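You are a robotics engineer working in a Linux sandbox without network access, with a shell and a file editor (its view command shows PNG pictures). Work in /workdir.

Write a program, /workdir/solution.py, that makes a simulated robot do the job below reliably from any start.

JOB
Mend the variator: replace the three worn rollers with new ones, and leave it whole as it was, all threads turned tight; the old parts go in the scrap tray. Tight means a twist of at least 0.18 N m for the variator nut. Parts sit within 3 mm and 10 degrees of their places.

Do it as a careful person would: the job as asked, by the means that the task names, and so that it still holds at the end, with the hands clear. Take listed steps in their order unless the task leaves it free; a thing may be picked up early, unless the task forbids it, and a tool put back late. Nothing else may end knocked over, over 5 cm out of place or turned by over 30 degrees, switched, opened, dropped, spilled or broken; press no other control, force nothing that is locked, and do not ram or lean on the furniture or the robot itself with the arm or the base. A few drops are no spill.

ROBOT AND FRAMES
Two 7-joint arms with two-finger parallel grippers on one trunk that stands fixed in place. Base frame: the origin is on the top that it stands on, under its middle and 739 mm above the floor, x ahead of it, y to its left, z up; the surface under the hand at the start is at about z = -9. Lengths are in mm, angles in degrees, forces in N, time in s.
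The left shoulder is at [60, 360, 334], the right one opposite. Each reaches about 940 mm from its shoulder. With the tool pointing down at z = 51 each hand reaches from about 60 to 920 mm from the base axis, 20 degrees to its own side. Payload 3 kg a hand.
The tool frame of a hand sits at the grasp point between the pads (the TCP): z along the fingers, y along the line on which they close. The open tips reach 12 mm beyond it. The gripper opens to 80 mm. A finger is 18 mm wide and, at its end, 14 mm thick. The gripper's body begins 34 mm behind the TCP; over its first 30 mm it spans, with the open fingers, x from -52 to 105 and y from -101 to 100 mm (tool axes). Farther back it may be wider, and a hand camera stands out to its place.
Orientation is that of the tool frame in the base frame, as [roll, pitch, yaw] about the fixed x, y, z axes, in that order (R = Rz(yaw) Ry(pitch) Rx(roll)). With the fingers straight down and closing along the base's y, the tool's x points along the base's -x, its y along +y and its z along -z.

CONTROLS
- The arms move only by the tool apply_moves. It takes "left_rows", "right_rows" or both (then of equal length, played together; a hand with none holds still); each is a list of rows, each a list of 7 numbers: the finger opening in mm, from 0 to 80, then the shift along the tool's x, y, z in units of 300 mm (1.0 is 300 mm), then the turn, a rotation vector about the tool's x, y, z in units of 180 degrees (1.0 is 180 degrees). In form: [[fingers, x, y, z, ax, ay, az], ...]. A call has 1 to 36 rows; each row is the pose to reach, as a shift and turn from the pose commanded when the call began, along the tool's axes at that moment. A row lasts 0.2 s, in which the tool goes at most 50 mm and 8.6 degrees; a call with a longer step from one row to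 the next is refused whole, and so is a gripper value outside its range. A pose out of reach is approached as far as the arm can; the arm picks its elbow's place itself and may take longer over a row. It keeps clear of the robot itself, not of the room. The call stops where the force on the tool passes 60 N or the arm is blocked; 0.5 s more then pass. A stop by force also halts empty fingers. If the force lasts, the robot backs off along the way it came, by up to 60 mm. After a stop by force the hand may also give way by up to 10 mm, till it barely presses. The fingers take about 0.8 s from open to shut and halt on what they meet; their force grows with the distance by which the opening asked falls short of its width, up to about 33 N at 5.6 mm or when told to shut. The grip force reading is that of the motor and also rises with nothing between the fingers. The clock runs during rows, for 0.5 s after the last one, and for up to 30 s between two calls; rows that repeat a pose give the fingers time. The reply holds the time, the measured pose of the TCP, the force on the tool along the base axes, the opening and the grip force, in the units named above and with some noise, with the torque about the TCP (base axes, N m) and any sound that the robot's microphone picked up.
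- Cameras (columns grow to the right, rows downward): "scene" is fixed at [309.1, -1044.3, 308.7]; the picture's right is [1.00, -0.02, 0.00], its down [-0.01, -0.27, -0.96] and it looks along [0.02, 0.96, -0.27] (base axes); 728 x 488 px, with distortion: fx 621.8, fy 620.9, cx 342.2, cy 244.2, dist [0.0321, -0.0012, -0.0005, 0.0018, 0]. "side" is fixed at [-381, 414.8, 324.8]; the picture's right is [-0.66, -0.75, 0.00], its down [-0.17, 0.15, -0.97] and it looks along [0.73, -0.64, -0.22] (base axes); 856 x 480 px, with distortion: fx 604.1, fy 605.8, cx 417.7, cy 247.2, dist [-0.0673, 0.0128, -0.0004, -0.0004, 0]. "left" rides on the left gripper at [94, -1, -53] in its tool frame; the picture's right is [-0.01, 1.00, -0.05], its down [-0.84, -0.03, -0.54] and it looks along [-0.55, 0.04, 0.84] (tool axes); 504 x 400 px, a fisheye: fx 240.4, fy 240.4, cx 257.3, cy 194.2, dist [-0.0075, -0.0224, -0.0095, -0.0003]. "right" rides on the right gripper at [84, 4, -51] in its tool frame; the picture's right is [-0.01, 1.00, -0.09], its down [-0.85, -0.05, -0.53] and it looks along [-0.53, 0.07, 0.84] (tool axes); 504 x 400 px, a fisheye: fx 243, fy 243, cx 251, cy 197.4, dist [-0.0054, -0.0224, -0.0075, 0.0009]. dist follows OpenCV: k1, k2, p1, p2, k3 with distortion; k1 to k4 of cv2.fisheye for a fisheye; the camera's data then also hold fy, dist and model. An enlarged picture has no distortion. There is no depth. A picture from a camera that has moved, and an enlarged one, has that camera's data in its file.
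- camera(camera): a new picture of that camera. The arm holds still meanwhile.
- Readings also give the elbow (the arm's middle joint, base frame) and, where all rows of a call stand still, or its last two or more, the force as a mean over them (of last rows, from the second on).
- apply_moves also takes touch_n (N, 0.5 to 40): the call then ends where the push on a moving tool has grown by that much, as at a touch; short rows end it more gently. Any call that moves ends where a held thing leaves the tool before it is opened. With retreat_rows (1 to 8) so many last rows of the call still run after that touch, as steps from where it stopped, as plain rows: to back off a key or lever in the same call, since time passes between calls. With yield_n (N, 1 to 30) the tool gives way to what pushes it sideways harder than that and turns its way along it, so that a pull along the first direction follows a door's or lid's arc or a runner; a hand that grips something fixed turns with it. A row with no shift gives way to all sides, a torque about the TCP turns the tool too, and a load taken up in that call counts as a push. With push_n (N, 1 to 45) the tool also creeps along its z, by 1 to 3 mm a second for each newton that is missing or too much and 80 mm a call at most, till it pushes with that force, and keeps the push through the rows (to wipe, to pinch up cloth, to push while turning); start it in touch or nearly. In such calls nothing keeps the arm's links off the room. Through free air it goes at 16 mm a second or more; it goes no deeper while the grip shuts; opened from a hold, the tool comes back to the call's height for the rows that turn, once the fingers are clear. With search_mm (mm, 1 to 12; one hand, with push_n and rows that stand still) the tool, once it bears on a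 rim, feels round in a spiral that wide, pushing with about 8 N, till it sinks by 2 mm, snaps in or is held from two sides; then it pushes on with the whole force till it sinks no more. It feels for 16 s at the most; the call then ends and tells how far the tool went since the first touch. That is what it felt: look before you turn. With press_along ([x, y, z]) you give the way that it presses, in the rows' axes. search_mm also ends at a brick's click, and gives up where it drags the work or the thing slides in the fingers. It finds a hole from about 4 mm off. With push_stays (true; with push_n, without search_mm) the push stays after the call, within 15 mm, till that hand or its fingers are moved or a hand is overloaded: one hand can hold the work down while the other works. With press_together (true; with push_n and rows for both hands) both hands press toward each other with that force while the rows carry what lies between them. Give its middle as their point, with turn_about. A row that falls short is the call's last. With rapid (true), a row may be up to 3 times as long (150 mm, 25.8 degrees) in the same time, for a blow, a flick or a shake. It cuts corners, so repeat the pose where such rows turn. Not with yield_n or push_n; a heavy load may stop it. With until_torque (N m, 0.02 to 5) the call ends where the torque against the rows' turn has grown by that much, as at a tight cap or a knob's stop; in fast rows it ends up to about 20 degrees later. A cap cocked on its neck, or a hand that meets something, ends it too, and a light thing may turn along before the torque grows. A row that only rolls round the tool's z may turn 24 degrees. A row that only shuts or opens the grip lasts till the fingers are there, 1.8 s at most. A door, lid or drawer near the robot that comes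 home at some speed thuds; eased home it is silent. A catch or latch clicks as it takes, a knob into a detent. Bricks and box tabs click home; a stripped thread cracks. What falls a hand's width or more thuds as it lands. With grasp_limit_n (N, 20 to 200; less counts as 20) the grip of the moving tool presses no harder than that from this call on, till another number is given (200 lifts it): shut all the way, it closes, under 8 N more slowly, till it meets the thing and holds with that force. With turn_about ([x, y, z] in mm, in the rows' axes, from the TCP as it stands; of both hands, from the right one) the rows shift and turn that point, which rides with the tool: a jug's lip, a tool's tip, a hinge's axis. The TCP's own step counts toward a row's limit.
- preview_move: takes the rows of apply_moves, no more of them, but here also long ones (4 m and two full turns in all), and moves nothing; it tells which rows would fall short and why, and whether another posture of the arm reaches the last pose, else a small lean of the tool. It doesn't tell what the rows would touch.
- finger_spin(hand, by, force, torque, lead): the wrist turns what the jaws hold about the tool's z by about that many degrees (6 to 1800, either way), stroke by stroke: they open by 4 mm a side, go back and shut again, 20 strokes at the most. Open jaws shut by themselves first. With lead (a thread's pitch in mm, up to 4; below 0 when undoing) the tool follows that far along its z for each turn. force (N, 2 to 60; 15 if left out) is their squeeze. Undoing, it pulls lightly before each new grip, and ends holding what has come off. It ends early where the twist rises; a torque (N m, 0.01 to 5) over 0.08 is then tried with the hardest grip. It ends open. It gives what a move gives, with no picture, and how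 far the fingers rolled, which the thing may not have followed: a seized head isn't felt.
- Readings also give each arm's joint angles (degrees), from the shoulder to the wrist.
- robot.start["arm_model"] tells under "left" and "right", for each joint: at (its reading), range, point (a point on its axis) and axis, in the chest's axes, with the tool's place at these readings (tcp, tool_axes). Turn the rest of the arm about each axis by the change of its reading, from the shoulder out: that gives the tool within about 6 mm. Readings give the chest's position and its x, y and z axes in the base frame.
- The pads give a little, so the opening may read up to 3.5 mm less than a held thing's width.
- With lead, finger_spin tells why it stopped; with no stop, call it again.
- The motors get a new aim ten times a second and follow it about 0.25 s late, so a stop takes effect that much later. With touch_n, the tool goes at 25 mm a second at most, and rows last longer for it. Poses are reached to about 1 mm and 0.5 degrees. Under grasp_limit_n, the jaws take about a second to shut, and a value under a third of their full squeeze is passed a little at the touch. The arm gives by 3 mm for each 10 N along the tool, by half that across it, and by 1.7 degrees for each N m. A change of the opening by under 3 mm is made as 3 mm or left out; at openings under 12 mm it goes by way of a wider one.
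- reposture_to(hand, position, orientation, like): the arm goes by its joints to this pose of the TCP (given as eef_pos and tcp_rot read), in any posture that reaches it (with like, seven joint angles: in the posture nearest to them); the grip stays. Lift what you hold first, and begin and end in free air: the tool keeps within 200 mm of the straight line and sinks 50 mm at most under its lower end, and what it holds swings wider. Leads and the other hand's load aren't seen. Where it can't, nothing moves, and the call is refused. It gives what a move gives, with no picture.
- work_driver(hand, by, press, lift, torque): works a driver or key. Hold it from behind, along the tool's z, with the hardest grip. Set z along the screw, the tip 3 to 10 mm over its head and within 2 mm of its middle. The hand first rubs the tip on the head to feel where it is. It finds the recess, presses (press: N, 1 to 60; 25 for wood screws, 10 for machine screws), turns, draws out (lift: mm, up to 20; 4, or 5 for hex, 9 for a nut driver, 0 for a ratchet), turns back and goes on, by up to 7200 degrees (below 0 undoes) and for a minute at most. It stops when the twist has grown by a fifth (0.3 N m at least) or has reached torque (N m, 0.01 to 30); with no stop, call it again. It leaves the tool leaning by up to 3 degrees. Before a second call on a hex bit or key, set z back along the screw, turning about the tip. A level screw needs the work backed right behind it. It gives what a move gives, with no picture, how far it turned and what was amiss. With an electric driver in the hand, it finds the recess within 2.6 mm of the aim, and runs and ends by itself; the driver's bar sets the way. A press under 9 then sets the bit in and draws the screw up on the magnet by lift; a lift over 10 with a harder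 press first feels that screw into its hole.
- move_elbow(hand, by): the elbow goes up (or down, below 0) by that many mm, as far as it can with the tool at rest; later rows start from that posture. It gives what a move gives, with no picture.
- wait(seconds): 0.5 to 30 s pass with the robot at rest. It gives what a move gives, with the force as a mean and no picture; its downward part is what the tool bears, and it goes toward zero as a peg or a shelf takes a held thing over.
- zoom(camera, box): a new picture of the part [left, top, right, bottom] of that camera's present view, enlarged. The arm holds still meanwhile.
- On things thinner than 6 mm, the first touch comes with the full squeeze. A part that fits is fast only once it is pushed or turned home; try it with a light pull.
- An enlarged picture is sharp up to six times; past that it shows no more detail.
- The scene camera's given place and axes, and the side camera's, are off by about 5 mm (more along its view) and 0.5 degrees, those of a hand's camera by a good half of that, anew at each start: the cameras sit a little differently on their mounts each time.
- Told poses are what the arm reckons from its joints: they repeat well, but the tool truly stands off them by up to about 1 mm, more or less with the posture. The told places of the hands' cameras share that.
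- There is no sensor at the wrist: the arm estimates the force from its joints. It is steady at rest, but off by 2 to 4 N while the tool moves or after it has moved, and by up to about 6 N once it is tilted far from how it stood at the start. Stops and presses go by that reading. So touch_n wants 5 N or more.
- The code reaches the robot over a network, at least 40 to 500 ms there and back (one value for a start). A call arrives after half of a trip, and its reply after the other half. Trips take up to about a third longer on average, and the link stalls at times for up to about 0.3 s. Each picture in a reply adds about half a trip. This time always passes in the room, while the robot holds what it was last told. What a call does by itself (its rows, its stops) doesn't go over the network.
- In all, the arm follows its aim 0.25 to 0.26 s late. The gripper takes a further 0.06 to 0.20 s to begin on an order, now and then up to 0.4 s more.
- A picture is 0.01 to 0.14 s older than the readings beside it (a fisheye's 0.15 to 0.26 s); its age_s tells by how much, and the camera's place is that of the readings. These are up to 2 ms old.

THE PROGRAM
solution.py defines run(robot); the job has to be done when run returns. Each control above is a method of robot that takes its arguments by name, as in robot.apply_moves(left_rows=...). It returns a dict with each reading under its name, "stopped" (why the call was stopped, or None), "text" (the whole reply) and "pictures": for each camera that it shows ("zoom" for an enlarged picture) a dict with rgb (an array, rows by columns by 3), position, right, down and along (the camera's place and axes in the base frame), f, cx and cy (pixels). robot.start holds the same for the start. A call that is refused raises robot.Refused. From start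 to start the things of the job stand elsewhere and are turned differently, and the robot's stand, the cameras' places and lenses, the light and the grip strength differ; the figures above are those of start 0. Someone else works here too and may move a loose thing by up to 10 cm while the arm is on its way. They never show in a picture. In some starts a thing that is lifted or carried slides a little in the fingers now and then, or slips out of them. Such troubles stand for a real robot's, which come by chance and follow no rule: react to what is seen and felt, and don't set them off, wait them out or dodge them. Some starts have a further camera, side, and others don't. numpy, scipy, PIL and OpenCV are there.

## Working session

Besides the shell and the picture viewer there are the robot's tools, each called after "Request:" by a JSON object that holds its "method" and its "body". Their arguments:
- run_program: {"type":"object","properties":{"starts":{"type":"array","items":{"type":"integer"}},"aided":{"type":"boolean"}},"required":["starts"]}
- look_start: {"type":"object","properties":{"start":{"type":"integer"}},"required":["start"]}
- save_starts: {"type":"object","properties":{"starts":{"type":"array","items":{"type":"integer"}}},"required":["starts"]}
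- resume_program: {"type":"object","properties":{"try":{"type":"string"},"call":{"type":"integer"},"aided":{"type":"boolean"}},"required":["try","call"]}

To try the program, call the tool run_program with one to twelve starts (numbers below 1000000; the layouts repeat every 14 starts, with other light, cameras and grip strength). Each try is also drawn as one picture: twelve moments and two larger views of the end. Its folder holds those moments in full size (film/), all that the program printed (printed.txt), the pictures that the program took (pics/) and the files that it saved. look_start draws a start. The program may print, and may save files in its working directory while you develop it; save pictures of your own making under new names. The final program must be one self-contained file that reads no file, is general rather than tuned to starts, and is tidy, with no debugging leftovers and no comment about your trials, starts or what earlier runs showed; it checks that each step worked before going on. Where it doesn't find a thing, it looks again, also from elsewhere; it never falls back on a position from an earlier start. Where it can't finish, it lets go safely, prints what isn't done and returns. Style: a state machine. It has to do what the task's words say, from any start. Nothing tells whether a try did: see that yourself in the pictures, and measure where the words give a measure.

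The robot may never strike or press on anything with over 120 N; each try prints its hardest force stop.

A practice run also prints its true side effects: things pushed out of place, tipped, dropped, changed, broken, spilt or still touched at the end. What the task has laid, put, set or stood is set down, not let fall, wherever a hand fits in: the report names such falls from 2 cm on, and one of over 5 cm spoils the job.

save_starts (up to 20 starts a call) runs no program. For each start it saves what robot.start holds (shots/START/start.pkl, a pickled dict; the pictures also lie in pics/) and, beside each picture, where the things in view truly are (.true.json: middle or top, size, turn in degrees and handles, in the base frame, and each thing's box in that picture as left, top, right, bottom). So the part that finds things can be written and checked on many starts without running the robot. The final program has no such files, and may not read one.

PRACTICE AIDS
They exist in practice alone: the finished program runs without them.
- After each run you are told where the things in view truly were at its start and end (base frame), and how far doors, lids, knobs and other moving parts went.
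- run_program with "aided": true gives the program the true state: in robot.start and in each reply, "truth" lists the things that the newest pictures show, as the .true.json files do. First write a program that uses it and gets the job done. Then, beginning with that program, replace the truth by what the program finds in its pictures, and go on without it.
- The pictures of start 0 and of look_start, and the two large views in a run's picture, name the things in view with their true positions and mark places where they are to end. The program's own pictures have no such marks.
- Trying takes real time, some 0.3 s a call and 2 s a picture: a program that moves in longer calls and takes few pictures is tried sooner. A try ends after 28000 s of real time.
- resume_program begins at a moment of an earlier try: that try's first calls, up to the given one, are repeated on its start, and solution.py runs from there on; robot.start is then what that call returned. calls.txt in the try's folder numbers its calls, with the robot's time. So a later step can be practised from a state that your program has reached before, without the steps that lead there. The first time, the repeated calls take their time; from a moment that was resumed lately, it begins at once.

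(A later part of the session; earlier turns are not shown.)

```bash
cd /workdir; sed -n 1,520p dev/p3_job.py
```

```text
# ------------------------------------------------------------------------------ the bench

LEFT_SPACE = ((300, -160, 190), (370, 120, 400))
RIGHT_SPACE = ((330, -680, 200), (520, -400, 600))
RIGHT_REST = pointing((500, -670, 550), -35)
RIGHT_BASE, LEFT_BASE, TRUNK = (60, -360), (60, 360), (0, 0)
# Zones: the least distances from those three, and the greatest from the left arm's base.
WORK_ZONE = (420, 340, 260, 668)        # the hand can lean to all sides
PARK_ZONE = (305, 285, 195, 720)        # the hand can stand upright
REACH_ZONE = (100, 120, 70, 885)        # the hand can get there somehow
LOOKOUTS = (((320, -90, 470), 0), ((340, 110, 430), -30), ((330, -230, 380), -10))
BENCH_MIDDLE, BENCH_HALF = (280, -100), 520


def in_zone(points, zone, margin=0.0):
    """Whether these places lie in a zone, by some margin."""
    distances = np.linalg.norm(points[..., None, :2] - (LEFT_BASE, RIGHT_BASE, TRUNK), axis=-1)
    return (distances > np.add(zone[:3], margin)).all(-1) & (distances[..., 0] < zone[3] - margin)


def box(size, margin=0.0):
    """The corners of a box that stands on the origin."""
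    x, y = size[0] / 2 + margin, size[1] / 2 + margin
    return np.array(list(itertools.product((-x, x), (-y, y), (0, size[2]))))


class Bench:
    """A map of where the table and the board are bare, and of where tall things may stand."""

    CELL = 2.0

    def __init__(self, wide, close, board, variator, tray, design):
        self.board, self.design = board, design
        frame = Pose((*BENCH_MIDDLE, board.p[2]))
        table = Chart(wide, frame, BENCH_HALF, self.CELL)
        top = Chart(close, frame.raised(design.board[2]), BENCH_HALF, self.CELL)
        wide.hide(variator.place(np.vstack([box(design.foot, 10), 1.15 * design.bulk])))
        behind_variator = table.open & ~wide.shows(wide.pixels(table.points))
        self.points = table.points
        on_board = self.under(board.place(box(design.board)))
        wood = (self.under(board.place(box(design.board, 40))) & ~on_board
                | self.under(variator.place(box(design.foot, 60))) & ~behind_variator)
        low = self.plain(table, wood, 0.2) | behind_variator | on_board
        self.bare = [low & ~on_board, self.plain(top, on_board, 0.5) & on_board]
        known = behind_variator | self.under(board.place(box(design.board, 12)))
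        if tray:
            known |= self.under(tray.place(box(TRAY_SIZE, 18)))
        marks = self.broad((table.contrast() > 0.11) & table.open & ~known, 6)
        self.tall = self.broad(~self.broad(~self.broad(~low & ~known, 30) & ~marks, 150), 40)

    def broad(self, mask, width):
        """The parts of a mask that are at least this wide."""
        square = np.ones((int(width / self.CELL) | 1,) * 2)
        return cv2.morphologyEx(mask.astype(np.uint8), cv2.MORPH_OPEN, square) > 0

    @staticmethod
    def plain(chart, region, tolerance):
        """The cells that have the colour which is usual in a region."""
        change = np.log((chart.rgb + 4) / (np.median(chart.rgb[region & chart.open], axis=0) + 4))
        light = change.mean(2, keepdims=True)
        return ((np.linalg.norm(change - light, axis=2) < tolerance) & chart.open
                & (abs(light[..., 0] + 0.2) < 0.7) & (chart.contrast() < 0.13))

    def draw(self, shape, points):
        mask = np.zeros(shape, np.float32)
        cells = np.rint(points[:, :2] / self.CELL).astype(np.int32)
        return cv2.fillConvexPoly(mask, cv2.convexHull(cells), 1)

    def under(self, outline):
        """The cells under an outline."""
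        return self.draw(self.points.shape[:2], outline - self.points[0, 0]) > 0

    def avoids(self, mask, outline):
        """For each cell whether an outline, with its origin there, keeps off the masked cells."""
        reach = math.ceil(np.abs(outline[:, :2]).max() / self.CELL)
        kernel = self.draw((2 * reach + 1,) * 2, outline + reach * self.CELL)
        return cv2.filter2D(mask.astype(np.float32), -1, kernel) < 0.5

    def ground(self, place):
        """The point of the table or the board at a place."""
        inside = all(abs(self.board.inverse().place(place)[:2]) < self.design.board[:2] / 2)
        return np.array([*place[:2], self.board.p[2] + inside * self.design.board[2]])

    def is_tall(self, place):
        return self.tall[self.under(place + drum(3, 0, 0))].any()

    def shun(self, place):
        self.bare = [bare & ~self.under(place + drum(15, 0, 0)) for bare in self.bare]

    def nearest(self, cells, place):
        places = self.points[cells]
        return self.ground(places[np.linalg.norm(places - place, axis=1).argmin()])

    def work_place(self, variator, others, margin):
        """The nearest free place at which all of the variator's seats are in reach."""
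        taken = np.any([~self.bare[0]] + [self.under(item.outline(20)) for item in others], axis=0)
        free = (self.avoids(taken, box(self.design.foot, 5) @ variator.R.T)
                & self.avoids(self.tall, drum(110, 0, 0)) & in_zone(self.points, WORK_ZONE, margin + 8))
        return Pose(self.nearest(free, variator.p), variator.R) if free.any() else None

    def spots(self, part, variator, others, squeeze=0):
        """Free places for a part, the nearest to the variator first; their yaw is the hand's.

        Where there is none, the margins are squeezed.
        """
        taken = self.under(variator.place(box(self.design.foot, 20 - squeeze)))
        for item in others:
            taken |= self.under(item.room())
        tall = self.tall | self.under(variator.place(self.design.bulk))
        spots = []
        for yaw in (-70, -25, -115, 20, -160):
            hand = Pose(R=about("z", yaw))
            room = Item(part.name, part, Pose(), yaw=yaw).room(6 - squeeze / 3)
            free = (np.logical_or(*(self.avoids(taken | ~bare, room) for bare in self.bare))
                    & self.avoids(tall, hand.place(box((162, 202, 0), 12 - squeeze) - (29, 0, 0)))
                    & in_zone(self.points, PARK_ZONE, -2 * squeeze) & (self.points[..., 0] > 120))
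            if free.any():
                spots.append(hand.shifted(self.nearest(free, variator.p)))
        if not spots and squeeze < 14:
            return self.spots(part, variator, others, squeeze + 7)
        return sorted(spots, key=lambda spot: apart(spot.p, variator.p) + abs(spot.yaw + 60))


# -------------------------------------------------------------------------------- the job

WORN, NEW, ASKEW = "worn roller", "new roller", "roller that lies askew"
WORN_COUNT = 3
CLEAR = 135.0           # height over the table at which a loaded hand clears the variator
LEAN = 28.0             # with this lean the pads' corners fit beside a seated roller
TIP_BACK, TIP_OVER = 22.0, 43.0     # from one of these leans to the other, a roller is laid flat
STROKE = 240.0          # turn of the wrist between two grips on the nut
PRESS = 14.0            # aiming this much too low keeps the variator from turning with the nut
TWIST = 0.18            # N m; a tight nut
ON_GROUND = (2, 2, 0.05, 0.05, 0.05, 10)
SIDEWAYS = ((0, 0.9, 0), (0, -0.9, 0))      # nudges: along the tool's x and y, and about its z
AROUND = ((1.6, 0, 0), (-1.6, 0, 0), (0, 1.6, 0), (0, -1.6, 0))
TURNED = ((0, 0, 1), (0, 0, -1), (0, 0, 2), (0, 0, -2))
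PATIENCE = 4            # how often the job puts up with the same setback


class State(Enum):
    """The job's states. Each is carried out by the method of Job that has its name."""
    MAKE_ROOM = auto()
    SURVEY = auto()
    SLIDE_NEAR = auto()
    MEASURE = auto()
    UNDO_NUT = auto()
    TAKE_OFF = auto()
    LAY_DOWN = auto()
    INSPECT = auto()
    EXTRACT = auto()
    FIND_TRAY = auto()
    SCRAP = auto()
    HUNT = auto()
    FETCH = auto()
    SEAT_ROLLER = auto()
    PUT_ON = auto()
    START_NUT = auto()
    RUN_DOWN_NUT = auto()
    TIGHTEN = auto()
    SLIDE_BACK = auto()
    RECOVER = auto()
    DONE = auto()


@dataclass(eq=False)
class Item:
    """A part off the variator. While it is held, its pose is in the tool's frame."""
    kind: str
    part: Part
    pose: Pose
    misses: int = 0
    yaw: float = None       # the hand's, when it laid the part down

    @property
    def middle(self):
        return self.pose.place(UP * self.part.height / 2)

    def outline(self, margin=0.0):
        return self.part.outline(self.pose, margin)

    def room(self, margin=6.0):
        """The outline of a lying thing and of the fingers that will take it."""
        fingers = box((18, self.part.width + 36, 0), margin)
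        yaws = range(0, 180, 30) if self.yaw is None else [self.yaw]
        return np.vstack([self.outline(margin)]
                         + [Pose(self.pose.p, about("z", yaw)).place(fingers) for yaw in yaws])


class Job:
    """What is known of the work, the choice of the next state, and the states themselves."""

    def __init__(self, robot):
        self.arm = Arm(robot, "left", LEFT_SPACE)
        self.idle_arm = Arm(robot, "right", RIGHT_SPACE)
        self.design, self.table, self.measured = Design(1.0), -5.0, False
        self.variator = self.home = self.tray = self.bench = None
        self.placed = False         # the variator has been brought to where it is worked on
        self.margin = 0.0           # by which that place lies within the hand's reach
        self.level = len(STACK)     # how many parts are on the shaft
        self.seats = None           # what lies in each seat
        self.cream = None           # the colour of a good roller
        self.held, self.lying, self.last_seen = None, [], None
        self.scrapped = []          # where the worn rollers lie, from the middle of the tray
        self.renewed = self.nut_down = self.jammed = self.tight = False

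    def next_state(self):
        if gap(self.idle_arm.pose, RIGHT_REST)[0] > 30:
            return State.MAKE_ROOM
        if not self.variator or not self.bench:
            return State.SURVEY
        if self.held:
            return self.state_for_load()
        if self.tight:
            return State.SLIDE_BACK if max(gap(self.variator, self.home)) > 20 else State.DONE
        if not self.placed and not in_zone(self.variator.p, WORK_ZONE, self.margin):
            return State.SLIDE_NEAR
        if not self.measured:
            return State.MEASURE
        if not self.tray and len(self.scrapped) < WORN_COUNT:
            return State.FIND_TRAY
        if self.missing():
            return State.HUNT
        if self.renewed and not self.jammed:
            if self.level < len(STACK):
                return State.FETCH
            return State.TIGHTEN if self.nut_down else State.RUN_DOWN_NUT
        if self.level:
            return State.UNDO_NUT if self.level == len(STACK) else State.TAKE_OFF
        if not self.seats:
            return State.INSPECT
        return State.EXTRACT if self.seats_with(WORN, ASKEW) else State.FETCH

    def state_for_load(self):
        if self.held.kind == WORN:
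            return State.SCRAP if self.tray else State.FIND_TRAY
        if self.held.kind != self.wanted() or self.held.misses > 1:
            return State.LAY_DOWN
        if self.held.kind == NEW:
            by_its_ends = self.arm.width < self.design.roller_length + 1
            return State.SEAT_ROLLER if by_its_ends else State.LAY_DOWN
        if abs(leaning(self.held.pose.inverse())) > 10:
            return State.LAY_DOWN
        return State.START_NUT if self.held.kind == "nut" else State.PUT_ON

    def seats_with(self, *kinds):
        return [angle for angle in SEATS if self.seats[angle] in kinds]

    def wanted(self):
        """The kind of thing to pick up from the bench next, if any."""
        if self.renewed:
            return STACK[self.level] if self.level < len(STACK) else None
        if self.seats and not self.seats_with(WORN, ASKEW):
            return WORN if len(self.scrapped) < WORN_COUNT else NEW
        return None

    def missing(self):
        """The kinds of thing that should lie on the bench, but whose place is not known."""
        return [kind for kind in (*STACK[self.level:], self.wanted())
                if kind and all(item.kind != kind for item in self.lying)]

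    # Looking

    def look(self, points=None):
        """A view past what the hand holds."""
        view = self.arm.look(points)
        if self.held:
            view.hide(self.arm.pose.place(self.held.outline(2)))
        return view

    def lookouts(self):
        """Views of the whole bench, from one place after another."""
        for eye, yaw in LOOKOUTS:
            with suppress(OutOfReach):
                self.arm.travel([[pointing(eye, yaw, 33, self.arm.mount.p)]], 0)
                yield self.look()

    def on_table(self, view, pose):
        """The pose on the table that looks the same in a view, but for its size."""
        eye = view.camera.p
        share = (self.table - eye[2]) / (pose.p[2] - eye[2])
        return Pose(eye + share * (pose.p - eye), about("z", pose.yaw))

    def find_blue(self, wide, shape, size, hole=0.0):
        """The pose of a thing with a blue foot, and a close view of it."""
        for score, rough in find_slabs(wide, (*BENCH_MIDDLE, self.table), BENCH_HALF,
                                       BLUE, size, hole, count=3):
            if score > 0.3:
                close = self.look(rough.place(box((*size[:2], 50), 20)))
                guesses = [guess.turned("z", quarter + turn) for guess in close.at_any_size(rough)
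                           for quarter in (0, 90, 180, 270) for turn in (0, -2, 2, -4, 4)]
                score, pose = match(close, shape, guesses, 14, (3, 3, 10, 1, 1, 3), cell=0.8)
                if score > 0.5:
                    return self.on_table(close, pose), close
        return None, None

    def sight_variator(self):
        """Brings the variator's pose up to date from where the hand is; gives the view."""
        view = self.look(self.variator.place(drum(85, 10, 60)))
        places, play = ([self.variator], 0.3) if self.measured else (view.at_any_size(self.variator), 8)
        turns = range(-44, 45, 2) if self.measured else range(-8, 9, 2)
        guesses = [place.turned("z", turn) for place in places for turn in turns]
        score, pose = match(view, self.design.variator[self.level], guesses, 14,
                            (3, 3, play, 0.2, 0.2, 2), cell=0.6)
        if score < 0.5:
            self.variator, self.placed = None, False
            raise Setback("the variator is not where it was")
        self.variator = self.on_table(view, pose)
        return view

    def visit_shaft(self, yaw, back=0.0):
        """Hovers over the shaft, or some way back from it and up, and sights the variator."""
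        hover = pointing(self.variator.p + UP * CLEAR, yaw, 0, (back, 0, back))
        self.arm.travel([[hover, pointing(self.variator.p + UP * 70, yaw)]], hover.p[2])
        return self.sight_variator()

    def visit_seat(self, angle):
        """Hovers over a seat, leaning outward, and sights the variator; gives the seat's pose."""
        seat = self.variator @ self.design.seat(angle)
        grip = pointing(seat.p + UP * 10, seat.yaw, LEAN, PAD_CORNER)
        self.arm.travel([[grip.at_height(self.table + CLEAR), grip]], self.table + CLEAR)
        self.sight_variator()
        return self.variator @ self.design.seat(angle)

    def sight_on_shaft(self, name):
        """The pose of a part that is the top one on the shaft, or None if it is not seen there."""
        part, travel = self.design.parts[name], 6.0 if name == "nut" else 0.0
        guess = self.variator.raised(part.seat + travel)
        view = self.look(part.outline(guess, 12))
        score, pose = match(view, part.shape, [guess] if name == "plate" else part.turns(guess),
                            2 + 1.2 * travel, (3, 3, 0.1 + travel, 0.05, 0.05, 10), cell=0.3)
        pose = view.along_sight(part.shape, pose, guess, plumb=True)
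        in_place = apart(pose.p, guess.p) < 2.5 and abs(pose.p[2] - guess.p[2]) < 2.5 + travel
        print("  on shaft", name, round(pose.p[2] - self.table - part.seat, 2))
        return (pose if travel else pose.at_height(guess.p[2])) if score > 0.3 and in_place else None

    def top_part(self, yaw):
        """Hovers over the shaft; gives the top part on it."""
        self.visit_shaft(yaw)
        name = STACK[self.level - 1]
        pose = self.sight_on_shaft(name)
        if not pose:
            raise Setback(f"the {name} is not seen on the shaft")
        return Item(name, self.design.parts[name], pose)

    def sight_lying(self, item, radius, least=0.42, view=None):
        """Brings a lying thing's pose up to date; tells whether it is seen within the radius."""
        view = view or self.look(item.outline(radius + 5))
        score, pose = match(view, item.part.shape, item.part.turns(item.pose), radius, ON_GROUND)
        if score < least or item.kind in (WORN, NEW) and item.kind != self.stuff(view, item.part, pose):
            return False
        item.pose = pose.levelled()
        return True

    def sight_load(self):
        """Brings the held thing's pose in the hand up to date; it may have slid down."""
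        item, tool, shape = self.held, self.arm.pose, self.held.part.shape
        guess, view = tool @ item.pose, self.arm.look(tool.place(item.outline(9)))
        spread = (3, 0.5, 4, 0.5, 0.1 if item.kind == NEW else 3, 5)
        guesses = [turned.raised(-slid) for slid in (0, 3, 6)
                   for turned in ([guess] if item.kind == NEW else item.part.turns(guess))]
        score, pose = match(view, shape, guesses, 6, spread, tool.R)
        if score < 0.35:
            item.misses += 2
            raise Setback(f"the {item.kind} has shifted in the fingers")
        if item.kind != "plate":
            slid = guess.p[2] - view.along_sight(shape, pose, guess, plumb=True).p[2]
            print("  slid", round(slid, 1))
            pose = view.along_sight(shape, pose, guess, plumb=slid > 1)
        item.pose = tool.inverse() @ pose

    def stuff(self, view, part, pose, pallor=0.25):
        """What the colour at a roller's place tells: a worn roller, a new one, or none."""
        colour = view.colour(pose.place(part.patch))
        if colour is None:
            return None
        red, yellow = (tint(colour, *pair) - tint(self.cream, *pair) for pair in (RED, YELLOW))
        print("  stuff", colour, round(float(red), 2), round(float(yellow), 2))
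        if red > 0.12:
            return WORN if red > yellow else None
        if part is self.design.standing_roller:
            bore = view.colour(pose.place(drum(2, part.height, part.height)))
            if bore is None or bore[1] > 0.7 * colour[1]:
                return None
        creamy = colour[1] > 0.5 * self.cream[1] and (yellow > -pallor or colour[1] > 240)
        return NEW if creamy else None

    # Handling

    def work_yaw(self):
        """An easy yaw at which the fingers fit between the plate's guides."""
        return nearest_turn(self.variator.yaw + 30, self.arm.easy_yaw(self.variator.p) + 30, 120)

    def lower(self, goal, last, stage=4.0):
        """Comes down on a pose and gives the height that is left over it.

        The last part of the way goes by feel, in stages that take out the arm's drift.
        """
        self.arm.move(goal.raised(last))
        for height in np.linspace(last, 0, math.ceil(last / stage) + 1)[1:]:
            if not self.arm.creep(goal.raised(height)):
                break
        return self.arm.pose.p[2] - goal.p[2]

    def insert(self, goal, last, slack, nudges):
        """Lowers the load to within some slack of a pose; where it sticks, tries a little aside."""
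        for x, y, turn in ((0, 0, 0), *nudges):
            left = self.lower(goal @ Pose((x, y, 0), about("z", turn)), last)
            self.check_load()
            if left <= slack:
                return
            last = left + 5
        self.held.misses += 1
        raise Setback(f"the {self.held.kind} does not go into its place")

    def line_up(self):
        """Sights the load; gives the tool's pose that has it on the variator's axis, at its foot."""
        self.sight_load()
        hand = self.held.pose.inverse()
        yaw = nearest_turn(self.variator.yaw, facing(self.arm.pose) - facing(hand),
                           self.held.part.period)
        return Pose(self.variator.p, about("z", yaw)) @ hand

    def close_on(self, width, what):
        self.arm.jaws(0)
        if abs(self.arm.width + 1 - width) > (1.6 if self.measured else 4):
            raise Setback(f"the fingers missed the {what}")

    def grasp(self, item, tool, width, play, last=12.0):
        """Comes down round a thing with some play, and shuts the fingers on it."""
        self.arm.jaws(width + play)
        left = self.lower(tool, last, last / 3)
        if left > 2.5:
            raise Setback(f"the fingers met something beside the {item.kind}")
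        self.close_on(width, item.kind)

    def lift(self, item, height):
        """Takes a gripped thing for the hand's load, and lifts it."""
        item.pose, item.misses = self.arm.pose.inverse() @ item.pose, 0
        self.held = item
        self.arm.move(self.arm.pose.raised(height), step=6)
        self.check_load()

    def check_load(self):
        if self.arm.width < 5:
            raise Setback(f"the {self.held.kind} has slipped out of the fingers")

    def let_go(self, play, height):
        """Opens the fingers a little and draws them up; gives what they held."""
        self.check_load()
        item, self.held = self.held, None
        item.pose, item.misses = self.arm.pose @ item.pose, 0
        self.last_seen = item.pose.p
        self.arm.jaws(self.arm.width + 1 + play)
        self.arm.move(self.arm.pose.raised(height))
        return item

    def slide_to(self, goal):
        """Takes the variator by its middle and slides it over the table to a pose."""
        arm, scale, start = self.arm, self.design.scale, self.variator
        grips = [pointing(start.p + UP * 63.3 * scale, arm.easy_yaw(start.p) + turn, 0, UP * FINGER_TIP)
                 for turn in (0, -35, 35, 70, 105)]
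        ways = [[grip.at_height(self.table + CLEAR), grip, goal @ start.inverse() @ grip] for grip in grips]
        grip = grips[arm.travel(ways, self.table + CLEAR)]
        self.sight_variator()
        grip = grip.shifted(self.variator.p - start.p)
        width = self.design.parts[STACK[self.level > 1]].width if self.level else 12 * scale
        arm.jaws(width + 22)
        arm.move(grip.raised(48))
        if not arm.creep(grip if self.measured else grip.raised(-14)):
            arm.move(arm.pose.raised(3))
        self.close_on(width, "variator")
        end = goal @ self.variator.inverse() @ arm.pose
        self.variator = None
        arm.drag(end)
        arm.jaws(width + 12)
        arm.move(arm.pose.at_height(self.table + CLEAR))
        self.variator = goal
        self.sight_variator()

    def grip_nut(self, turn):
        """Grips the nut by its flats, with the wrist about this far from its middle."""
        yaw = self.arm.easy_yaw(self.variator.p) + turn
        nut = self.top_part(yaw)
        nut.pose.p[:2] = self.variator.p[:2]
        self.grasp(nut, nut.part.grasp(nut.pose, yaw), nut.part.width, 8.5)
        return nut

    def regrip_nut(self, nut, turn):
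        """After a stroke by this turn, goes back by as much for a new grip."""
        nut.pose = nut.pose.raised(-turn / 360 * self.design.pitch)
        self.arm.jaws(nut.part.width + 8.5)
        self.arm.roll(-turn)
        self.arm.move(pointing(nut.part.grasp(nut.pose, 0).p, facing(self.arm.pose)))
        self.close_on(nut.part.width, "nut")

    def ways_to_take(self, item):
        """Grips on a lying thing that have room, best first: (tool pose, width, play)."""
        design, part, outward = self.design, item.part, heading(item.pose.p - self.arm.shoulder)
        usual = outward - 30 if item.yaw is None else item.yaw
        leans = (-TIP_BACK,) if item.kind == NEW and part is design.standing_roller else ()
        rated = [(100 + abs(turn) + 200 * rank, part.grasp(item.pose, usual + turn, lean), part.width, 8)
                 for rank, lean in enumerate((*leans, 0, 25, 38)) for turn in range(-180, 180, 15)]
        if part is design.roller:
            yaw = nearest_turn(item.pose.yaw, outward, 180)
            rated += [(turn / 2 + abs(lean - LEAN), pointing(item.middle + UP * 1.3, yaw + turn, lean, PAD_CORNER),
                       design.roller_length, 5) for turn in (0, 180) for lean in (LEAN, 38, 10)]
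        around = np.vstack([self.variator.place(design.bulk),
                            self.variator.place(design.variator[self.level].points),
                            self.bench.board.place(design.board_edges.points),
                            *([self.tray.place(TRAY_RIM.points)] if self.tray else []),
                            *(other.outline() for other in self.lying if other is not item)])
        tall = self.bench.points[::4, ::4][self.bench.tall[::4, ::4]] + UP * 80

        def cost(way):
            wrist = way[1].place(-200 * UP)
            cramped = 500 * (not in_zone(wrist, PARK_ZONE, -10)) + 10 * in_way(way[1], 0, tall)
            return way[2] == part.width, way[0] + cramped
```

```bash
cd /workdir; sed -n '521,$p' dev/p3_job.py; cat dev/debug.py
```

```text
        ways = []
        for _, tool, width, play in sorted(rated, key=cost):
            alike = any(gap(tool, way[0])[1] < (40 if width == part.width else 5) for way in ways)
            if len(ways) < 5 and not alike and not in_way(tool, width + play, around):
                ways.append((tool, width, play))
        first = item.misses % max(len(ways), 1)
        return ways[first:] + ways[:first]

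    # States

    def make_room(self):
        """Takes the right arm out of the left one's way."""
        self.idle_arm.travel([[RIGHT_REST]], 0)

    def survey(self):
        """Finds the variator and the board, and maps the bench."""
        design, overview = self.design, None
        for wide in self.lookouts():
            overview = overview or wide
            if not self.variator:
                self.variator, _ = self.find_blue(wide, design.variator[self.level], design.foot, 62)
                self.home = self.home or self.variator
            if self.variator and not self.bench:
                board, close = self.find_blue(wide, design.board_edges, design.board)
                tray = self.sight_tray(wide, BENCH_MIDDLE, BENCH_HALF)
                self.bench = board and Bench(overview, close, board, self.variator, tray, design)
            if self.variator and self.bench:
                return
        raise Setback("the variator or the roller board is not in sight")

    def slide_near(self):
        """Slides the variator to where the hand can lean over each of its seats."""
        place = self.bench.work_place(self.variator, self.lying, self.margin)
        if place:
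            self.slide_to(place)
        self.placed = True

    def measure(self):
        """Learns the camera's mount and the variator's size by sight, and its height by touch."""
        arm, rough, sightings = self.arm, self.variator, []
        for turn, height in ((110, 225), (110, 135), (0, 135), (0, 225), (-110, 225), (-110, 135)):
            hover = pointing(rough.p + UP * height, arm.easy_yaw(rough.p) + turn)
            arm.travel([[hover]], self.table + CLEAR)
            view = self.look(rough.place(drum(80, 10, 60)))
            score, pose = match(view, self.design.variator[self.level], view.at_any_size(rough),
                                16, (3, 3, 5, 1, 1, 2), cell=0.6)
            if score < 0.55:
                self.variator, self.placed = None, False
                raise Setback("the variator is not where it was")
            sightings.append((view, pose))
        mount, scale, variator = calibrate(arm.mount, sightings)
        gear = Design(scale).parts["gear"]
        on_gear = pointing(variator.p + UP * (gear.seat + gear.height + FINGER_TIP), facing(arm.pose))
        arm.jaws(32 * scale)
        arm.move(on_gear.raised(28))
        if arm.creep(on_gear.raised(10), step=3) and not arm.creep(on_gear.raised(-10), step=0.6):
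            error = arm.pose.p[2] - on_gear.p[2]
        else:
            raise Setback("the gear is not felt where it is seen")
        print("  CAL", mount.p - arm.mount.p, round(scale, 4), variator.p, round(error, 2))
        arm.mount, self.design = mount.raised(-error), Design(scale)
        self.variator = variator.raised(error)
        self.table, self.measured, self.bench = self.variator.p[2], True, None
        arm.move(hover)
        arm.jaws(80)

    def undo_nut(self):
        """Unscrews the nut stroke by stroke, till a light pull lifts it."""
        arm, lead = self.arm, self.design.pitch * STROKE / 360
        nut = self.grip_nut(-STROKE / 2)
        arm.roll(-1, PRESS, step=0.25)
        arm.roll(-39, step=5)
        arm.roll(40 - STROKE, -lead - PRESS)
        for _ in range(11):
            self.regrip_nut(nut, -STROKE)
            hold = arm.pose.inverse() @ Pose(nut.pose.p, about("z", facing(arm.pose) - nut.part.grip))
            arm.roll(-STROKE, -lead)
            near_the_end = nut.pose.p[2] > self.table + self.design.shaft_top - 6
            if near_the_end and arm.creep(arm.pose.raised(7), step=1):
                self.level, self.jammed = self.level - 1, False
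                self.lift(Item(nut.kind, nut.part, arm.pose @ hold), 20)
                return
        raise Setback("the nut does not come off")

    def take_off(self):
        """Lifts the top part off the shaft."""
        item = self.top_part(self.work_yaw())
        rise = self.design.shaft_top - item.part.seat
        self.grasp(item, item.part.grasp(item.pose, self.work_yaw()), item.part.width, 8)
        self.level -= 1
        self.lift(item, rise + 10)

    def lay_down(self):
        """Lays the held part on a free place of the board or the table."""
        item, others, plate = self.held, list(self.lying), self.design.parts["plate"]
        if self.level:
            spots = self.bench.spots(plate, self.variator, others)
            others += [Item("plate", plate, spot, yaw=spot.yaw) for spot in spots[:1]]
        if item.part is self.design.standing_roller and leaning(item.pose.inverse()) < -5:
            tipped = pointing(UP * self.design.roller.radius, 90, TIP_OVER, item.middle)
            item.part, item.pose = self.design.roller, tipped.inverse()
        hand = item.pose.inverse()
        goals = [spot.turned("z", -facing(hand)) @ hand
                 for spot in self.bench.spots(item.part, self.variator, others)]
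        if not goals:
            raise Setback(f"there is no free place for the {item.kind}")
        goal = goals[0]
        try:
            options = [[goal.raised(40), goal] for goal in goals]
            goal = goals[self.arm.travel(options, self.table + CLEAR)]
            if not 1 < self.lower(goal.raised(-4), 28, 28) < 13:
                raise Setback(f"the place for the {item.kind} is not flat")
        except Setback:
            self.bench.shun(goal.p)
            raise
        self.let_go(8, 55)
        item.pose, item.yaw = Pose(self.bench.ground(item.pose.p), item.pose.R).levelled(), facing(goal)
        if not self.sight_lying(item, 8):
            raise Setback(f"the {item.kind} is not seen where it was laid")
        self.lying.append(item)

    def inspect(self):
        """Sees what lies in each seat of the open variator."""
        yaw, roller = nearest_turn(self.work_yaw(), facing(self.arm.pose), 60), self.design.roller
        seats = dict.fromkeys(SEATS, ASKEW)
        for turn in (0, 60, -60):
            view = self.visit_shaft(yaw + turn)
            view.hide(self.variator.place(drum(7, 50, self.design.shaft_top)))
            places = {angle: self.variator @ self.design.seat(angle)
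                      for angle in SEATS if seats[angle] == ASKEW}
            if self.cream is None:
                colours = [view.colour(seat.place(roller.patch)) for seat in places.values()]
                self.cream = np.median(sorted(colours, key=sum)[WORN_COUNT:], axis=0)
            for angle, seat in places.items():
                seats[angle] = self.stuff(view, roller, seat, 0.08)
                if seats[angle] == NEW:
                    score, pose = match(view, roller.shape, [seat], 3, ON_GROUND)
                    if score < 0.42 or apart(pose.p, seat.p) > 2.5 or gap(pose, seat)[1] > 9:
                        seats[angle] = ASKEW
            if ASKEW not in seats.values():
                break
        self.seats = seats
        self.renewed = len(self.seats_with(NEW)) == len(SEATS)

    def extract(self):
        """Pinches a worn roller by its ends and lifts it out of its seat."""
        angle = self.seats_with(WORN, ASKEW)[0]
        kind, play = (WORN, 3.6) if self.seats[angle] == WORN else (NEW, 8)
        try:
            item = Item(kind, self.design.roller, self.visit_seat(angle))
        except OutOfReach:
            self.placed, self.margin = False, self.margin + 20
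            raise
        grip = pointing(item.middle + UP * 3.2, item.pose.yaw, LEAN, PAD_CORNER)
        self.grasp(item, grip, self.design.roller_length, play, 16)
        self.seats[angle] = None
        self.lift(item, 30)

    def sight_tray(self, view, middle, half):
        """Brings the tray's pose up to date, by its colour and its rim."""
        self.tray = None
        for score, pose in find_slabs(view, (*middle[:2], self.table), half, RED, TRAY_SIZE, count=2):
            guesses = [guess.turned("z", turn) for guess in view.at_any_size(pose) for turn in (0, -2, 2)]
            if score + match(view, TRAY_RIM, guesses, 14, (3, 3, 10, 1, 1, 3), cell=0.8)[0] > 1.28:
                self.tray = pose
                break
        return self.tray

    def in_tray(self, place):
        return self.tray and all(abs(self.tray.inverse().place(place)[:2]) < np.divide(TRAY_SIZE[:2], 2))

    def find_tray(self):
        if not any(self.sight_tray(wide, BENCH_MIDDLE, BENCH_HALF) for wide in self.lookouts()):
            raise Setback("the scrap tray is not in sight")

    def scrap(self):
        """Sets the held roller down in the scrap tray."""
        tray, yaw = self.tray, heading(self.arm.shoulder - self.tray.p)
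        spots = tray.place([(x, y, TRAY_FLOOR + self.held.part.height / 2)
                            for y in (0, -22, 22) for x in (0, -40, 40, -20, 20)])
        spots = sorted(spots, key=lambda spot: max(apart(spot, LEFT_BASE), 845))
        free = next(spot for spot in spots
                    if all(apart(spot - tray.p, used) > 30 for used in self.scrapped[-2:]))
        goals = [pointing(spot, yaw, lean, self.held.middle)
                 for spot, lean in ((free, 25), (free, 36), (spots[0], 36), (spots[0], 46))
                 if apart(spot, LEFT_BASE) < 770 + 3.3 * lean or lean > 40]
        goal = goals[self.arm.travel([[goal.at_height(self.table + CLEAR), goal] for goal in goals],
                                     self.table + CLEAR)]
        if not self.sight_tray(self.look(), tray.p, 220) or apart(self.tray.p, tray.p) > 20:
            raise Setback("the scrap tray is not where it was")
        if self.lower(goal.shifted(self.tray.p - tray.p).raised(-3), 45, 45) > 26:
            raise Setback("the roller does not get down into the tray")
        self.check_load()
        self.scrapped.append(self.arm.pose.place(self.held.middle) - self.tray.p)
        self.let_go(6, 50)

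    def hunt(self):
        """Looks for a kind of thing whose place is not known: on the shaft, then on the bench."""
        kind, design = self.missing()[0], self.design
        near = self.bench.board.p if self.last_seen is None or kind == NEW else self.last_seen
        if kind == STACK[self.level]:
            self.visit_shaft(self.work_yaw())
            if self.sight_on_shaft(kind):
                self.level += 1
                return
        forms = [design.parts[kind]] if kind in STACK else [design.roller, design.standing_roller]
        count = len(self.seats_with(None)) if kind == NEW else 1
        self.arm.jaws(80)
        glimpsed = []
        for wide in self.lookouts():
            earlier = list(glimpsed)
            places = find_blobs(wide, (*BENCH_MIDDLE, self.table + 12), BENCH_HALF, forms[0].radius, 24)
            for place in sorted(places, key=lambda place: apart(place, near)):
                known = any(apart(place, item.pose.p) < item.part.radius + 4 for item in self.lying)
                if (known or apart(place, self.variator.p) < 60 or self.in_tray(place)
                        or not in_zone(place, REACH_ZONE)):
                    continue
                ground = Pose(self.bench.ground(place))
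                view = self.look(forms[0].outline(ground, forms[0].radius + 5))
                for part in forms:
                    item = Item(kind, part, ground)
                    if self.sight_lying(item, part.radius, 0.55, view):
                        glimpsed.append(item.pose.p)
                        if not self.bench.is_tall(place) or any(apart(item.pose.p, p) < 5 for p in earlier):
                            self.lying.append(item)
                            count -= 1
                        break
                if not count:
                    break
            if kind not in self.missing():
                return
        raise Setback(f"the {kind} is not in sight")

    def fetch(self):
        """Picks up the thing that is wanted next."""
        def ease(item):
            ways = self.ways_to_take(item)
            return -item.misses, -ways[0][1] if ways else -99, apart(item.pose.p, LEFT_BASE)

        item = max((item for item in self.lying if item.kind == self.wanted()), key=ease)
        for _ in range(3):
            ways, before = self.ways_to_take(item), item.pose
            if not ways:
                break
            hover = self.table + np.interp(apart(before.p, LEFT_BASE), (200, 320), (75, CLEAR))
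            tool, width, play = ways[self.arm.travel([[way[0].raised(50), way[0]] for way in ways], hover)]
            self.arm.jaws(width + play)
            if not self.sight_lying(item, 12):
                self.lying.remove(item)
                self.last_seen = before.p
                raise Setback(f"the {item.kind} is not where it was")
            turn = nearest_turn(item.pose.yaw - before.yaw, 0, item.part.period)
            if apart(item.pose.p, before.p) < 6 and abs(turn) < 12:
                item.misses += 1
                tool = Pose(item.pose.p, about("z", turn)) @ tool.shifted(-before.p)
                self.grasp(item, tool, width, play, 22)
                self.lying.remove(item)
                self.lift(item, 30)
                return
        raise Setback(f"the fingers find no way to the {item.kind}")

    def seat_roller(self):
        """Lowers the held roller into an empty seat, as far as the fingers fit."""
        seat = self.visit_seat(self.seats_with(None)[0])
        self.sight_load()
        goal = pointing(seat.p + UP * self.held.part.height / 2, seat.yaw, LEAN, self.held.middle)
        lowest = pointing(seat.p + UP * 15 * self.design.scale, seat.yaw, LEAN, PAD_CORNER)
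        self.insert(goal.at_height(max(goal.p[2], lowest.p[2])), 16, 1.8, SIDEWAYS)
        self.seats = None
        self.let_go(4, 85)

    def put_on(self):
        """Puts the held part on the shaft."""
        arm, item, part = self.arm, self.held, self.held.part
        yaw = nearest_turn(self.variator.yaw + facing(item.pose.inverse()), self.work_yaw(), part.period)
        self.visit_shaft(yaw, back=30 if item.kind == "plate" else 0)
        height = self.design.shaft_top - 5
        in_line = self.line_up()
        self.insert(in_line.raised(height), 18, 3.4, AROUND)
        if item.kind == "plate":
            self.insert(in_line.raised(part.seat + 12), height - part.seat - 12, 2.8, AROUND)
            in_line, height = self.line_up(), part.seat + 12
        self.insert(in_line.raised(part.seat - 1.5), height - part.seat + 1.5, 2.8 if item.kind == "plate" else 11.5, TURNED)
        self.let_go(8, self.table + CLEAR - arm.pose.p[2])
        self.level += 1
        self.top_part(yaw)

    def start_nut(self):
        """Sets the held nut on the shaft, and turns it till it withstands a light pull."""
        arm, nut = self.arm, self.held
        yaw = nearest_turn(self.variator.yaw + facing(nut.pose.inverse()),
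                           arm.easy_yaw(self.variator.p) + STROKE / 2, nut.part.period)
        self.visit_shaft(yaw)
        on_shaft = self.lower(self.line_up().raised(self.design.shaft_top - 5), 18) < 6.5
        self.check_load()
        nut.misses += 1
        if not on_shaft:
            raise Setback("the nut does not go onto the shaft")
        arm.roll(STROKE, 1 + self.design.pitch * STROKE / 360)
        if arm.creep(arm.pose.raised(7), step=1):
            raise Setback("the nut's thread does not take")
        self.let_go(8, self.table + CLEAR - arm.pose.p[2])
        self.level, self.nut_down = self.level + 1, False

    def run_down_nut(self):
        """Screws the nut down stroke by stroke, till it is just short of the washer."""
        nut = self.grip_nut(STROKE / 2)
        turn = 360 * (nut.pose.p[2] - self.table - nut.part.seat - 0.5) / self.design.pitch
        while turn > 20:
            stroke, turn = min(turn, STROKE), turn - STROKE
            if not self.arm.roll(stroke, self.design.pitch * stroke / 360, until_torque=2 * TWIST):
                break
            if turn > 20:
                self.regrip_nut(nut, STROKE)
        self.arm.jaws(nut.part.width + 8.5)
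        self.nut_down = True

    def tighten(self):
        """Presses the variator on the table by its nut, and turns the nut slowly till it is tight.

        It is tight when the wrist reads the twist, or when its flats force the jaws apart.
        """
        arm, stiff = self.arm, False
        nut = self.grip_nut(STROKE / 2)
        width, first = arm.width, len(arm.torques) - 7
        arm.roll(0.4, PRESS, step=0.1)
        for _ in range(int(STROKE / 6)):
            ran = arm.roll(6, self.design.pitch * 6 / 360, step=3)
            twists = arm.torques[first:] - np.percentile(arm.torques[first:], 35)
            stiff = arm.width > width + 1 or any(
                twists[-count:].mean() > TWIST + 0.3 / math.sqrt(count) for count in (3, 5, 8, 12))
            if stiff or not ran:
                break
        arm.roll(0.4, -PRESS * ran, step=0.1)
        arm.jaws(nut.part.width + 8.5)
        self.nut_down = self.top_part(facing(arm.pose)).pose.p[2] < self.table + nut.part.seat + 1.2
        self.tight, self.jammed = stiff and self.nut_down, stiff and not self.nut_down
        if not self.tight:
            raise Setback("the nut jams" if self.jammed else "the nut is not tight yet")

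    def slide_back(self):
        """Slides the variator back to where it stood."""
        self.slide_to(self.home.at_height(self.table))

    def recover(self):
        """Takes stock of what the hand holds, and draws it clear."""
        arm = self.arm
        arm.jaws(arm.opening)
        if self.held and arm.width < 5:
            print(f"The {self.held.kind} was dropped.")
            if self.held.kind in (WORN, NEW):
                self.seats = None
            self.held, self.last_seen = None, arm.pose.p
        if not self.held and not arm.opening:
            arm.jaws(min(arm.width + 7, 80))
        arm.move(arm.pose.at_height(max(arm.pose.p[2], arm.headroom)), step=6)

    def undone(self):
        """What is still to do."""
        steps = {"the worn rollers are not all in the scrap tray": len(self.scrapped) >= WORN_COUNT,
                 "the new rollers are not all in their seats": self.renewed,
                 f"not back on the shaft: {', '.join(STACK[self.level:])}": self.level == len(STACK),
                 "the nut is not tightened": self.tight}
        return [step for step, done in steps.items() if not done]

    def leave(self):
        """Takes the hand clear, after laying down what it may still hold."""
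        for step in (self.recover, self.lay_down, self.recover, self.lay_down, self.withdraw):
            try:
                if self.held or step != self.lay_down:
                    step()
            except (Setback, self.arm.robot.Refused) as setback:
                print(f"LEAVE: {setback}")

    def withdraw(self):
        self.arm.follow(self.arm.approach(self.arm.pose, self.arm.headroom)[1::-1])


def run(robot):
    job, setbacks = Job(robot), Counter()
    state = job.next_state()
    for _ in range(120):
        if state is State.DONE or max(setbacks.values(), default=0) > PATIENCE:
            break
        print(state.name)
        try:
            getattr(job, state.name.lower())()
            state = job.next_state()
        except (Setback, robot.Refused) as setback:
            print(f"{state.name}: {setback}")
            setbacks[state, str(setback)] += 1
            state = State.RECOVER
    job.leave()
    print(f"Not done: {'; '.join(job.undone())}." if job.undone() else "Done: the variator is mended.")


# ============================================================ DEBUG WRAPPER (not in final build)
import pickle as _pickle, time as _time, traceback as _tb
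np.set_printoptions(precision=1, suppress=True, linewidth=200)
_LOG = {"views": [], "matches": []}
_TRUTH = []
_FILE = open("log.txt", "w", buffering=1)
_print = print


def print(*a):
    _print(*a, file=_FILE)
    if str(a[0]).startswith(("Done", "Not done")):
        _print(*a)


class _Spy:
    def __init__(self, robot):
        self._r, self.start, self.Refused, self.n = robot, robot.start, robot.Refused, 0

    def __getattr__(self, name):
        def call(**kw):
            global _TRUTH
            self.n += 1
            side = kw.get("hand") or kw.get("camera") or ("left" if "left_rows" in kw else "right")
            extra = {k: v for k, v in kw.items() if not k.endswith("_rows") and k not in ("hand", "camera", "position", "orientation", "like")}
            try:
                r = getattr(self._r, name)(**kw)
            except self.Refused as e:
                print(f"  #{self.n} {name} REFUSED {e}")
                raise
            if r.get("truth") and r.get("pictures"):
                _TRUTH = r["truth"]
            if name == "preview_move":
                if "fall short" in r["text"]:
                    print(f"  #{self.n} preview: {r['text'].split('short: ')[1].replace('(1 is at the shoulder)', '').split(' posture')[0][:130]}")
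            elif "time_s" in r and side + "_eef_pos" in r:
                p = Pose(r[side + "_eef_pos"], about("xyz", r[side + "_tcp_rot"]))
                sound = [l for l in r["text"].split("\n") if "sound" in l.lower() or "heard" in l.lower()]
                print(f"  #{self.n} {side[0]} {name[:5]}{len(kw.get(side + '_rows', []))} t{r['time_s']} {p.p} y{nearest_turn(facing(p), 0):.1f} l{leaning(p):.1f}"
                      f" w{r[side + '_width']} F{np.array(r[side + '_contact_force'])} Mz{r[side + '_moment'][2]}"
                      f" J{np.array(r[side + '_joint angles']).round().astype(int).tolist()} {extra or ''} {(r['stopped'] or '')[:75]} {sound or ''}")
            return r
        return call


_look, _match, _run = Arm.look, match, run


def _spy_look(self, points=None):
    v = _look(self, points)
    v.index = len(_LOG["views"])
    v.call = self.robot.n
    v.truth = _TRUTH
    _LOG["views"].append(dict(picture={k: x for k, x in v.picture.items() if k != "rgb"}, call=v.call,
                              camera=(v.camera.p, v.camera.R), tool=(v.tool.p, v.tool.R), width=self.width, truth=_TRUTH))
    return v


def match(view, shape, guesses, radius, spread, *a, **k):
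    t = _time.process_time()
    score, pose = _match(view, shape, guesses, radius, spread, *a, **k)
    who = "<".join(f.name for f in _tb.extract_stack()[-2:-4:-1])
    print(f"  #{view.call} v{view.index} m{len(_LOG['matches'])} {who} score {score:.2f} at {pose.p} off {pose.p - guesses[0].p}"
          f" yaw {pose.yaw:.1f} tilt {pose.tilt:.1f} ({_time.process_time() - t:.1f}s)")
    _LOG["matches"].append(dict(view=view.index, shape=dict(shape.__dict__, lie=(shape.lie.p, shape.lie.R)), guesses=[(g.p, g.R) for g in guesses], radius=radius,
                                spread=spread, a=a, k=k, score=score, pose=(pose.p, pose.R), who=who, open=np.packbits(view.open)))
    return score, pose


Arm.look = _spy_look
import zlib as _zlib, io as _io, base64 as _b64
_next_state, _init = Job.next_state, Job.__init__
_RESUME = None


class _Out(_pickle.Pickler):
    def persistent_id(self, o):
        return "robot" if isinstance(o, _Spy) else o.__name__ if isinstance(o, type) and o.__module__ == Job.__module__ else None


def _spy_next_state(self):
    state = {k: v for k, v in self.__dict__.items()}
    for arm in (self.arm, self.idle_arm):
        arm.lens = dict(arm.lens, rgb=np.zeros(np.shape(arm.lens["rgb"]), np.uint8))
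    b = _io.BytesIO()
    _Out(b).dump(state)
    _LOG.setdefault("jobs", {})[self.arm.robot.n] = _zlib.compress(b.getvalue(), 1)
    return _next_state(self)


def _spy_init(self, robot):
    if not _RESUME:
        return _init(self, robot)
    u = _pickle.Unpickler(_io.BytesIO(_zlib.decompress(_b64.b64decode(_RESUME[1]))))
    u.persistent_load = lambda name: robot if name == "robot" else globals()[name]
    self.__dict__.update(u.load())
    robot.n = _RESUME[0]
    for arm in (self.arm, self.idle_arm):
        arm.__dict__.setdefault("torques", [])
    self.design.__init__(self.design.scale) if "redesign" in _RESUME[2] else None
    exec(_RESUME[2].replace("redesign", ""), globals(), dict(job=self))


Job.next_state, Job.__init__ = _spy_next_state, _spy_init


def run(robot):
    try:
        _run(_Spy(robot))
    finally:
        _pickle.dump(_LOG, open("percept.pkl", "wb"))
```

```bash
cd /workdir; grep -n -A6 "ends = \[circle" dev/p1_vision.py; cat dev/ed.py; cat dev/t_common.py; cat dev/t_depth.py; cat dev/resume.py; cat dev/exp.sh; cat dev/show2.py; cat dev/st.sh dev/lf.sh; ls runs | tail -30; df -h . | tail -1
```

```text
233:        ends = [circle(radius, side * z, count) for side in (-1, 1)
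234-                for radius, z, count in ((9.4, 7.0, 40), (6.2, 7.3, 16))]
235-        lying, standing = (Shape(scale, ends, [(9.35, -6.95, 6.95)], (9.7, -6, 6), lie) for lie in
236-                           (Pose(UP * 9.7 * scale, about("x", -90)), Pose(UP * 7.3 * scale)))
237-        self.roller = part("roller", lying, (180, 90, 180), 35.7, 19.4, 12.2, 19.4, 4.5)
238-        self.standing_roller = part("roller", standing, (1, 0, 1), 35.7, 14.6, 9.7, 19.4, 4.5)
239-
def edit(name,*pairs):
    f=f'/workdir/dev/{name}.py'; s=open(f).read()
    for a,b in zip(pairs[::2],pairs[1::2]):
        assert s.count(a)==1,(s.count(a),a)
        s=s.replace(a,b)
    open(f,'w').write(s)
import sys,pickle,time,glob,os
sys.path.insert(0,'/workdir/dev')
for _f in ('p1_vision','p2_arm','p3_job'):
    if os.path.exists(f'/workdir/dev/{_f}.py'): exec(compile(open(f'/workdir/dev/{_f}.py').read(),f'/workdir/dev/{_f}.py','exec'))
from mont import mont
np.set_printoptions(precision=2,suppress=True,linewidth=160)
class Try:
    """the views and matches of a debug run"""
    def __init__(s,folder):
        s.dir=folder if os.path.isdir(folder) else '/workdir/runs/'+folder
        s.name=os.path.basename(s.dir.rstrip('/'))
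        d=pickle.load(open(s.dir+'/percept.pkl','rb')); s.views,s.matches=d['views'],d['matches']
        s.files=sorted([f for f in glob.glob(s.dir+'/pics/*.png') if not os.path.basename(f).startswith('000_')],key=lambda f:int(os.path.basename(f).split('_')[0]))
        s.files=s.files[len(s.files)-len(s.views):]
    def view(s,i):
        v=s.views[i]; pic=dict(v['picture'],rgb=cv2.imread(s.files[i])[...,::-1])
        return View(pic,Pose(*v['camera']),Pose(*v['tool']),v['width'])
    def match(s,j):
        m=s.matches[j]; v=s.view(m['view']); sh=Shape.__new__(Shape); sh.__dict__.update(m['shape']); sh.lie=Pose(*sh.lie)
        v.open=np.unpackbits(m['open'])[:v.open.size].reshape(v.open.shape)
        return v,sh,Pose(*m['pose']),m
    def draw(s,j):
        v,sh,p,m=s.match(j); return overlay(v,[(sh,p)],text=f"{s.name} m{j} {m['who'][:18]} {m['score']:.2f}")
def overlay(view,items=(),z=2,text=''):
    im=np.clip(view.rgb[...,::-1],0,255).astype(np.uint8).copy()
    im[view.open==0]=(im[view.open==0]*0.8+np.array([0,0,35])).astype(np.uint8)
    im=cv2.resize(im,None,fx=z,fy=z,interpolation=cv2.INTER_CUBIC)
    for shape,pose in items:
        _,_,px,_=view.edges(shape,pose)
        for x,y in px: cv2.circle(im,(int(round((x+.5)*z-.5)),int(round((y+.5)*z-.5))),2,(0,255,0),-1)
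    cv2.putText(im,text,(4,30),0,1.1,(0,255,255),2)
    return im
def job_at(run,call):
    import zlib,io
    jobs=pickle.load(open(f'/workdir/runs/{run}/percept.pkl','rb'))['jobs']
    u=pickle.Unpickler(io.BytesIO(zlib.decompress(jobs[max(k for k in jobs if k<=call)])))
    u.persistent_load=lambda name: None if name=='robot' else globals()[name]
    J=Job.__new__(Job); J.__dict__.update(u.load()); return J
"""size-based depth of lying things against the height that was assumed"""
import sys; sys.path.insert(0,'/workdir/dev')
from t_common import *
from multiprocessing import Pool
def one(d):
    cv2.setNumThreads(1)
    T=Try(d); out=[]
    try: J=job_at(T.name,200)
    except Exception: return out
    if not J.measured: return out
    old=J.design; D=Design(old.scale)
    for j,m in enumerate(T.matches):
        if not m['who'].startswith('sight_lying<') or m['score']<0.5 or 'hunt' in m['who']: continue
        v,sh,p,_=T.match(j)
        name=[q.name for q in (*old.parts.values(),old.roller) if len(q.shape.points)==len(sh.points)][0]
        part=D.parts.get(name,D.roller)
        s,q=refine(v,part.shape,p,(6,6,8,0.05,0.05,10)); s2,q2=refine(v,part.shape,p,(6,6,8,8,8,10))
        out.append((name,(q.p[2]-p.p[2])/(v.camera.p[2]-p.p[2])*100,q.p[2]-p.p[2],m['score'],s,q2.tilt,q2.p[2]-p.p[2],T.name,j))
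    return out
R=sum(Pool(8).map(one,sorted(sum([glob.glob(f'/workdir/runs/{r}*') for r in sys.argv[1:]],[]))),[])
for n in ('plate','gear','washer','nut','roller'):
    a=np.array([r[1:7] for r in R if r[0]==n]); print(n,len(a),'median',np.median(a,0),'sd',a.std(0),'min',a.min(0)[1:4],'max',a.max(0)[[1,4]])
    print('   ',[(r[7][4:],r[8],round(r[2],1)) for r in R if r[0]==n and abs(r[2]-np.median(a[:,1]))>3.5])
"""resume.py RUN CALL [code] : debug build that starts from the job state saved at or before CALL"""
import sys,pickle,base64,subprocess,zlib
jobs=pickle.load(open(f'/workdir/runs/{sys.argv[1]}/percept.pkl','rb'))['jobs']
n=max(k for k in jobs if k<=int(sys.argv[2]))
subprocess.run(['/workdir/dev/build.sh','debug'])
open('/workdir/solution.py','a').write(f"\n_RESUME = ({n}, {base64.b64encode(zlib.compress(zlib.decompress(jobs[n]),9))!r}, {' '.join(sys.argv[3:])!r})\n")
print('resume at call',n)
#!/bin/bash
# exp.sh FILE : debug build whose run() is the experiment in FILE
cd /workdir; cat dev/p1_vision.py dev/p2_arm.py dev/p3_job.py $1 dev/debug.py > solution.py
"""show2.py RUN:m3 RUN:v7 ... (RUN may be left out after the first)"""
import sys; sys.path.insert(0,'/workdir/dev')
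from t_common import *
ims=[]
for a in sys.argv[1:]:
    if ':' in a: r,a=a.split(':'); T=Try(r if '_' in r else glob.glob('/workdir/runs/'+r.replace('/','_start'))[0])
    i=int(a[1:])
    ims.append(T.draw(i) if a[0]=='m' else overlay(T.view(i),text=f'{T.name} v{i}'))
n=len(ims); c=min(n,3 if n<=6 else 4); w=480 if c<=3 else 380
mont(ims,'/tmp/m.jpg',c,w,w)
#!/bin/bash
# st.sh RUN... : states (abbreviated) with setbacks and their call numbers
for r in "$@"; do for d in /workdir/runs/$r*; do echo "== $(basename $d)"; awk '/^  #/{n=substr($1,2)+0} /^[A-Z_]+$/{if($1!="RECOVER"){split($1,a,"_"); printf "%s ", tolower(substr(a[1],1,4))}; next} /^[A-Z]/{printf "[%d %s] ", n, $0}' $d/log.txt | sed 's/make surv \(slid \)\?meas surv find undo lay take lay take lay take lay insp/…/; s/the //g; s/extr scra extr scra extr scra/3X/; s/hunt fetc seat insp fetc seat insp fetc seat insp/3S/; s/fetc put fetc put fetc put/3P/; s/fetc star run tigh/N/'; echo; done; done
#!/bin/bash
# lf.sh RUN FROM TO : full log between two call numbers
awk -v a=$2 -v b=$3 '/^  #/{n=substr($1,2)+0} n>=a && n<=b' /workdir/runs/$1/log.txt | sed -E "s/ \([0-9.]+s\)//; s/ +/ /g; s/\[ /[/g; s/J\[[^]]*\]//; s/\{'touch_n': 7.0\}/T/; s/stopped in row ([0-9]+) \(left hand\): the force on the tool changed.*/STOP\1/; s/ l apply/ a/; s/ t[0-9.]+ / /; s/sight_//; s/score //" | cut -c1-${4:-170}
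023_start12
023_start2
023_start3
023_start4
023_start5
023_start6
024_start0
024_start1
024_start10
024_start13
024_start3
024_start4
024_start7
024_start8
024_start9
025_start7
026_start100
026_start101
026_start102
026_start103
026_start104
026_start105
026_start106
026_start107
026_start108
026_start109
026_start110
026_start99
027_start108
028_start110
/dev/vda        252G  4.1G   78G   5% /
```

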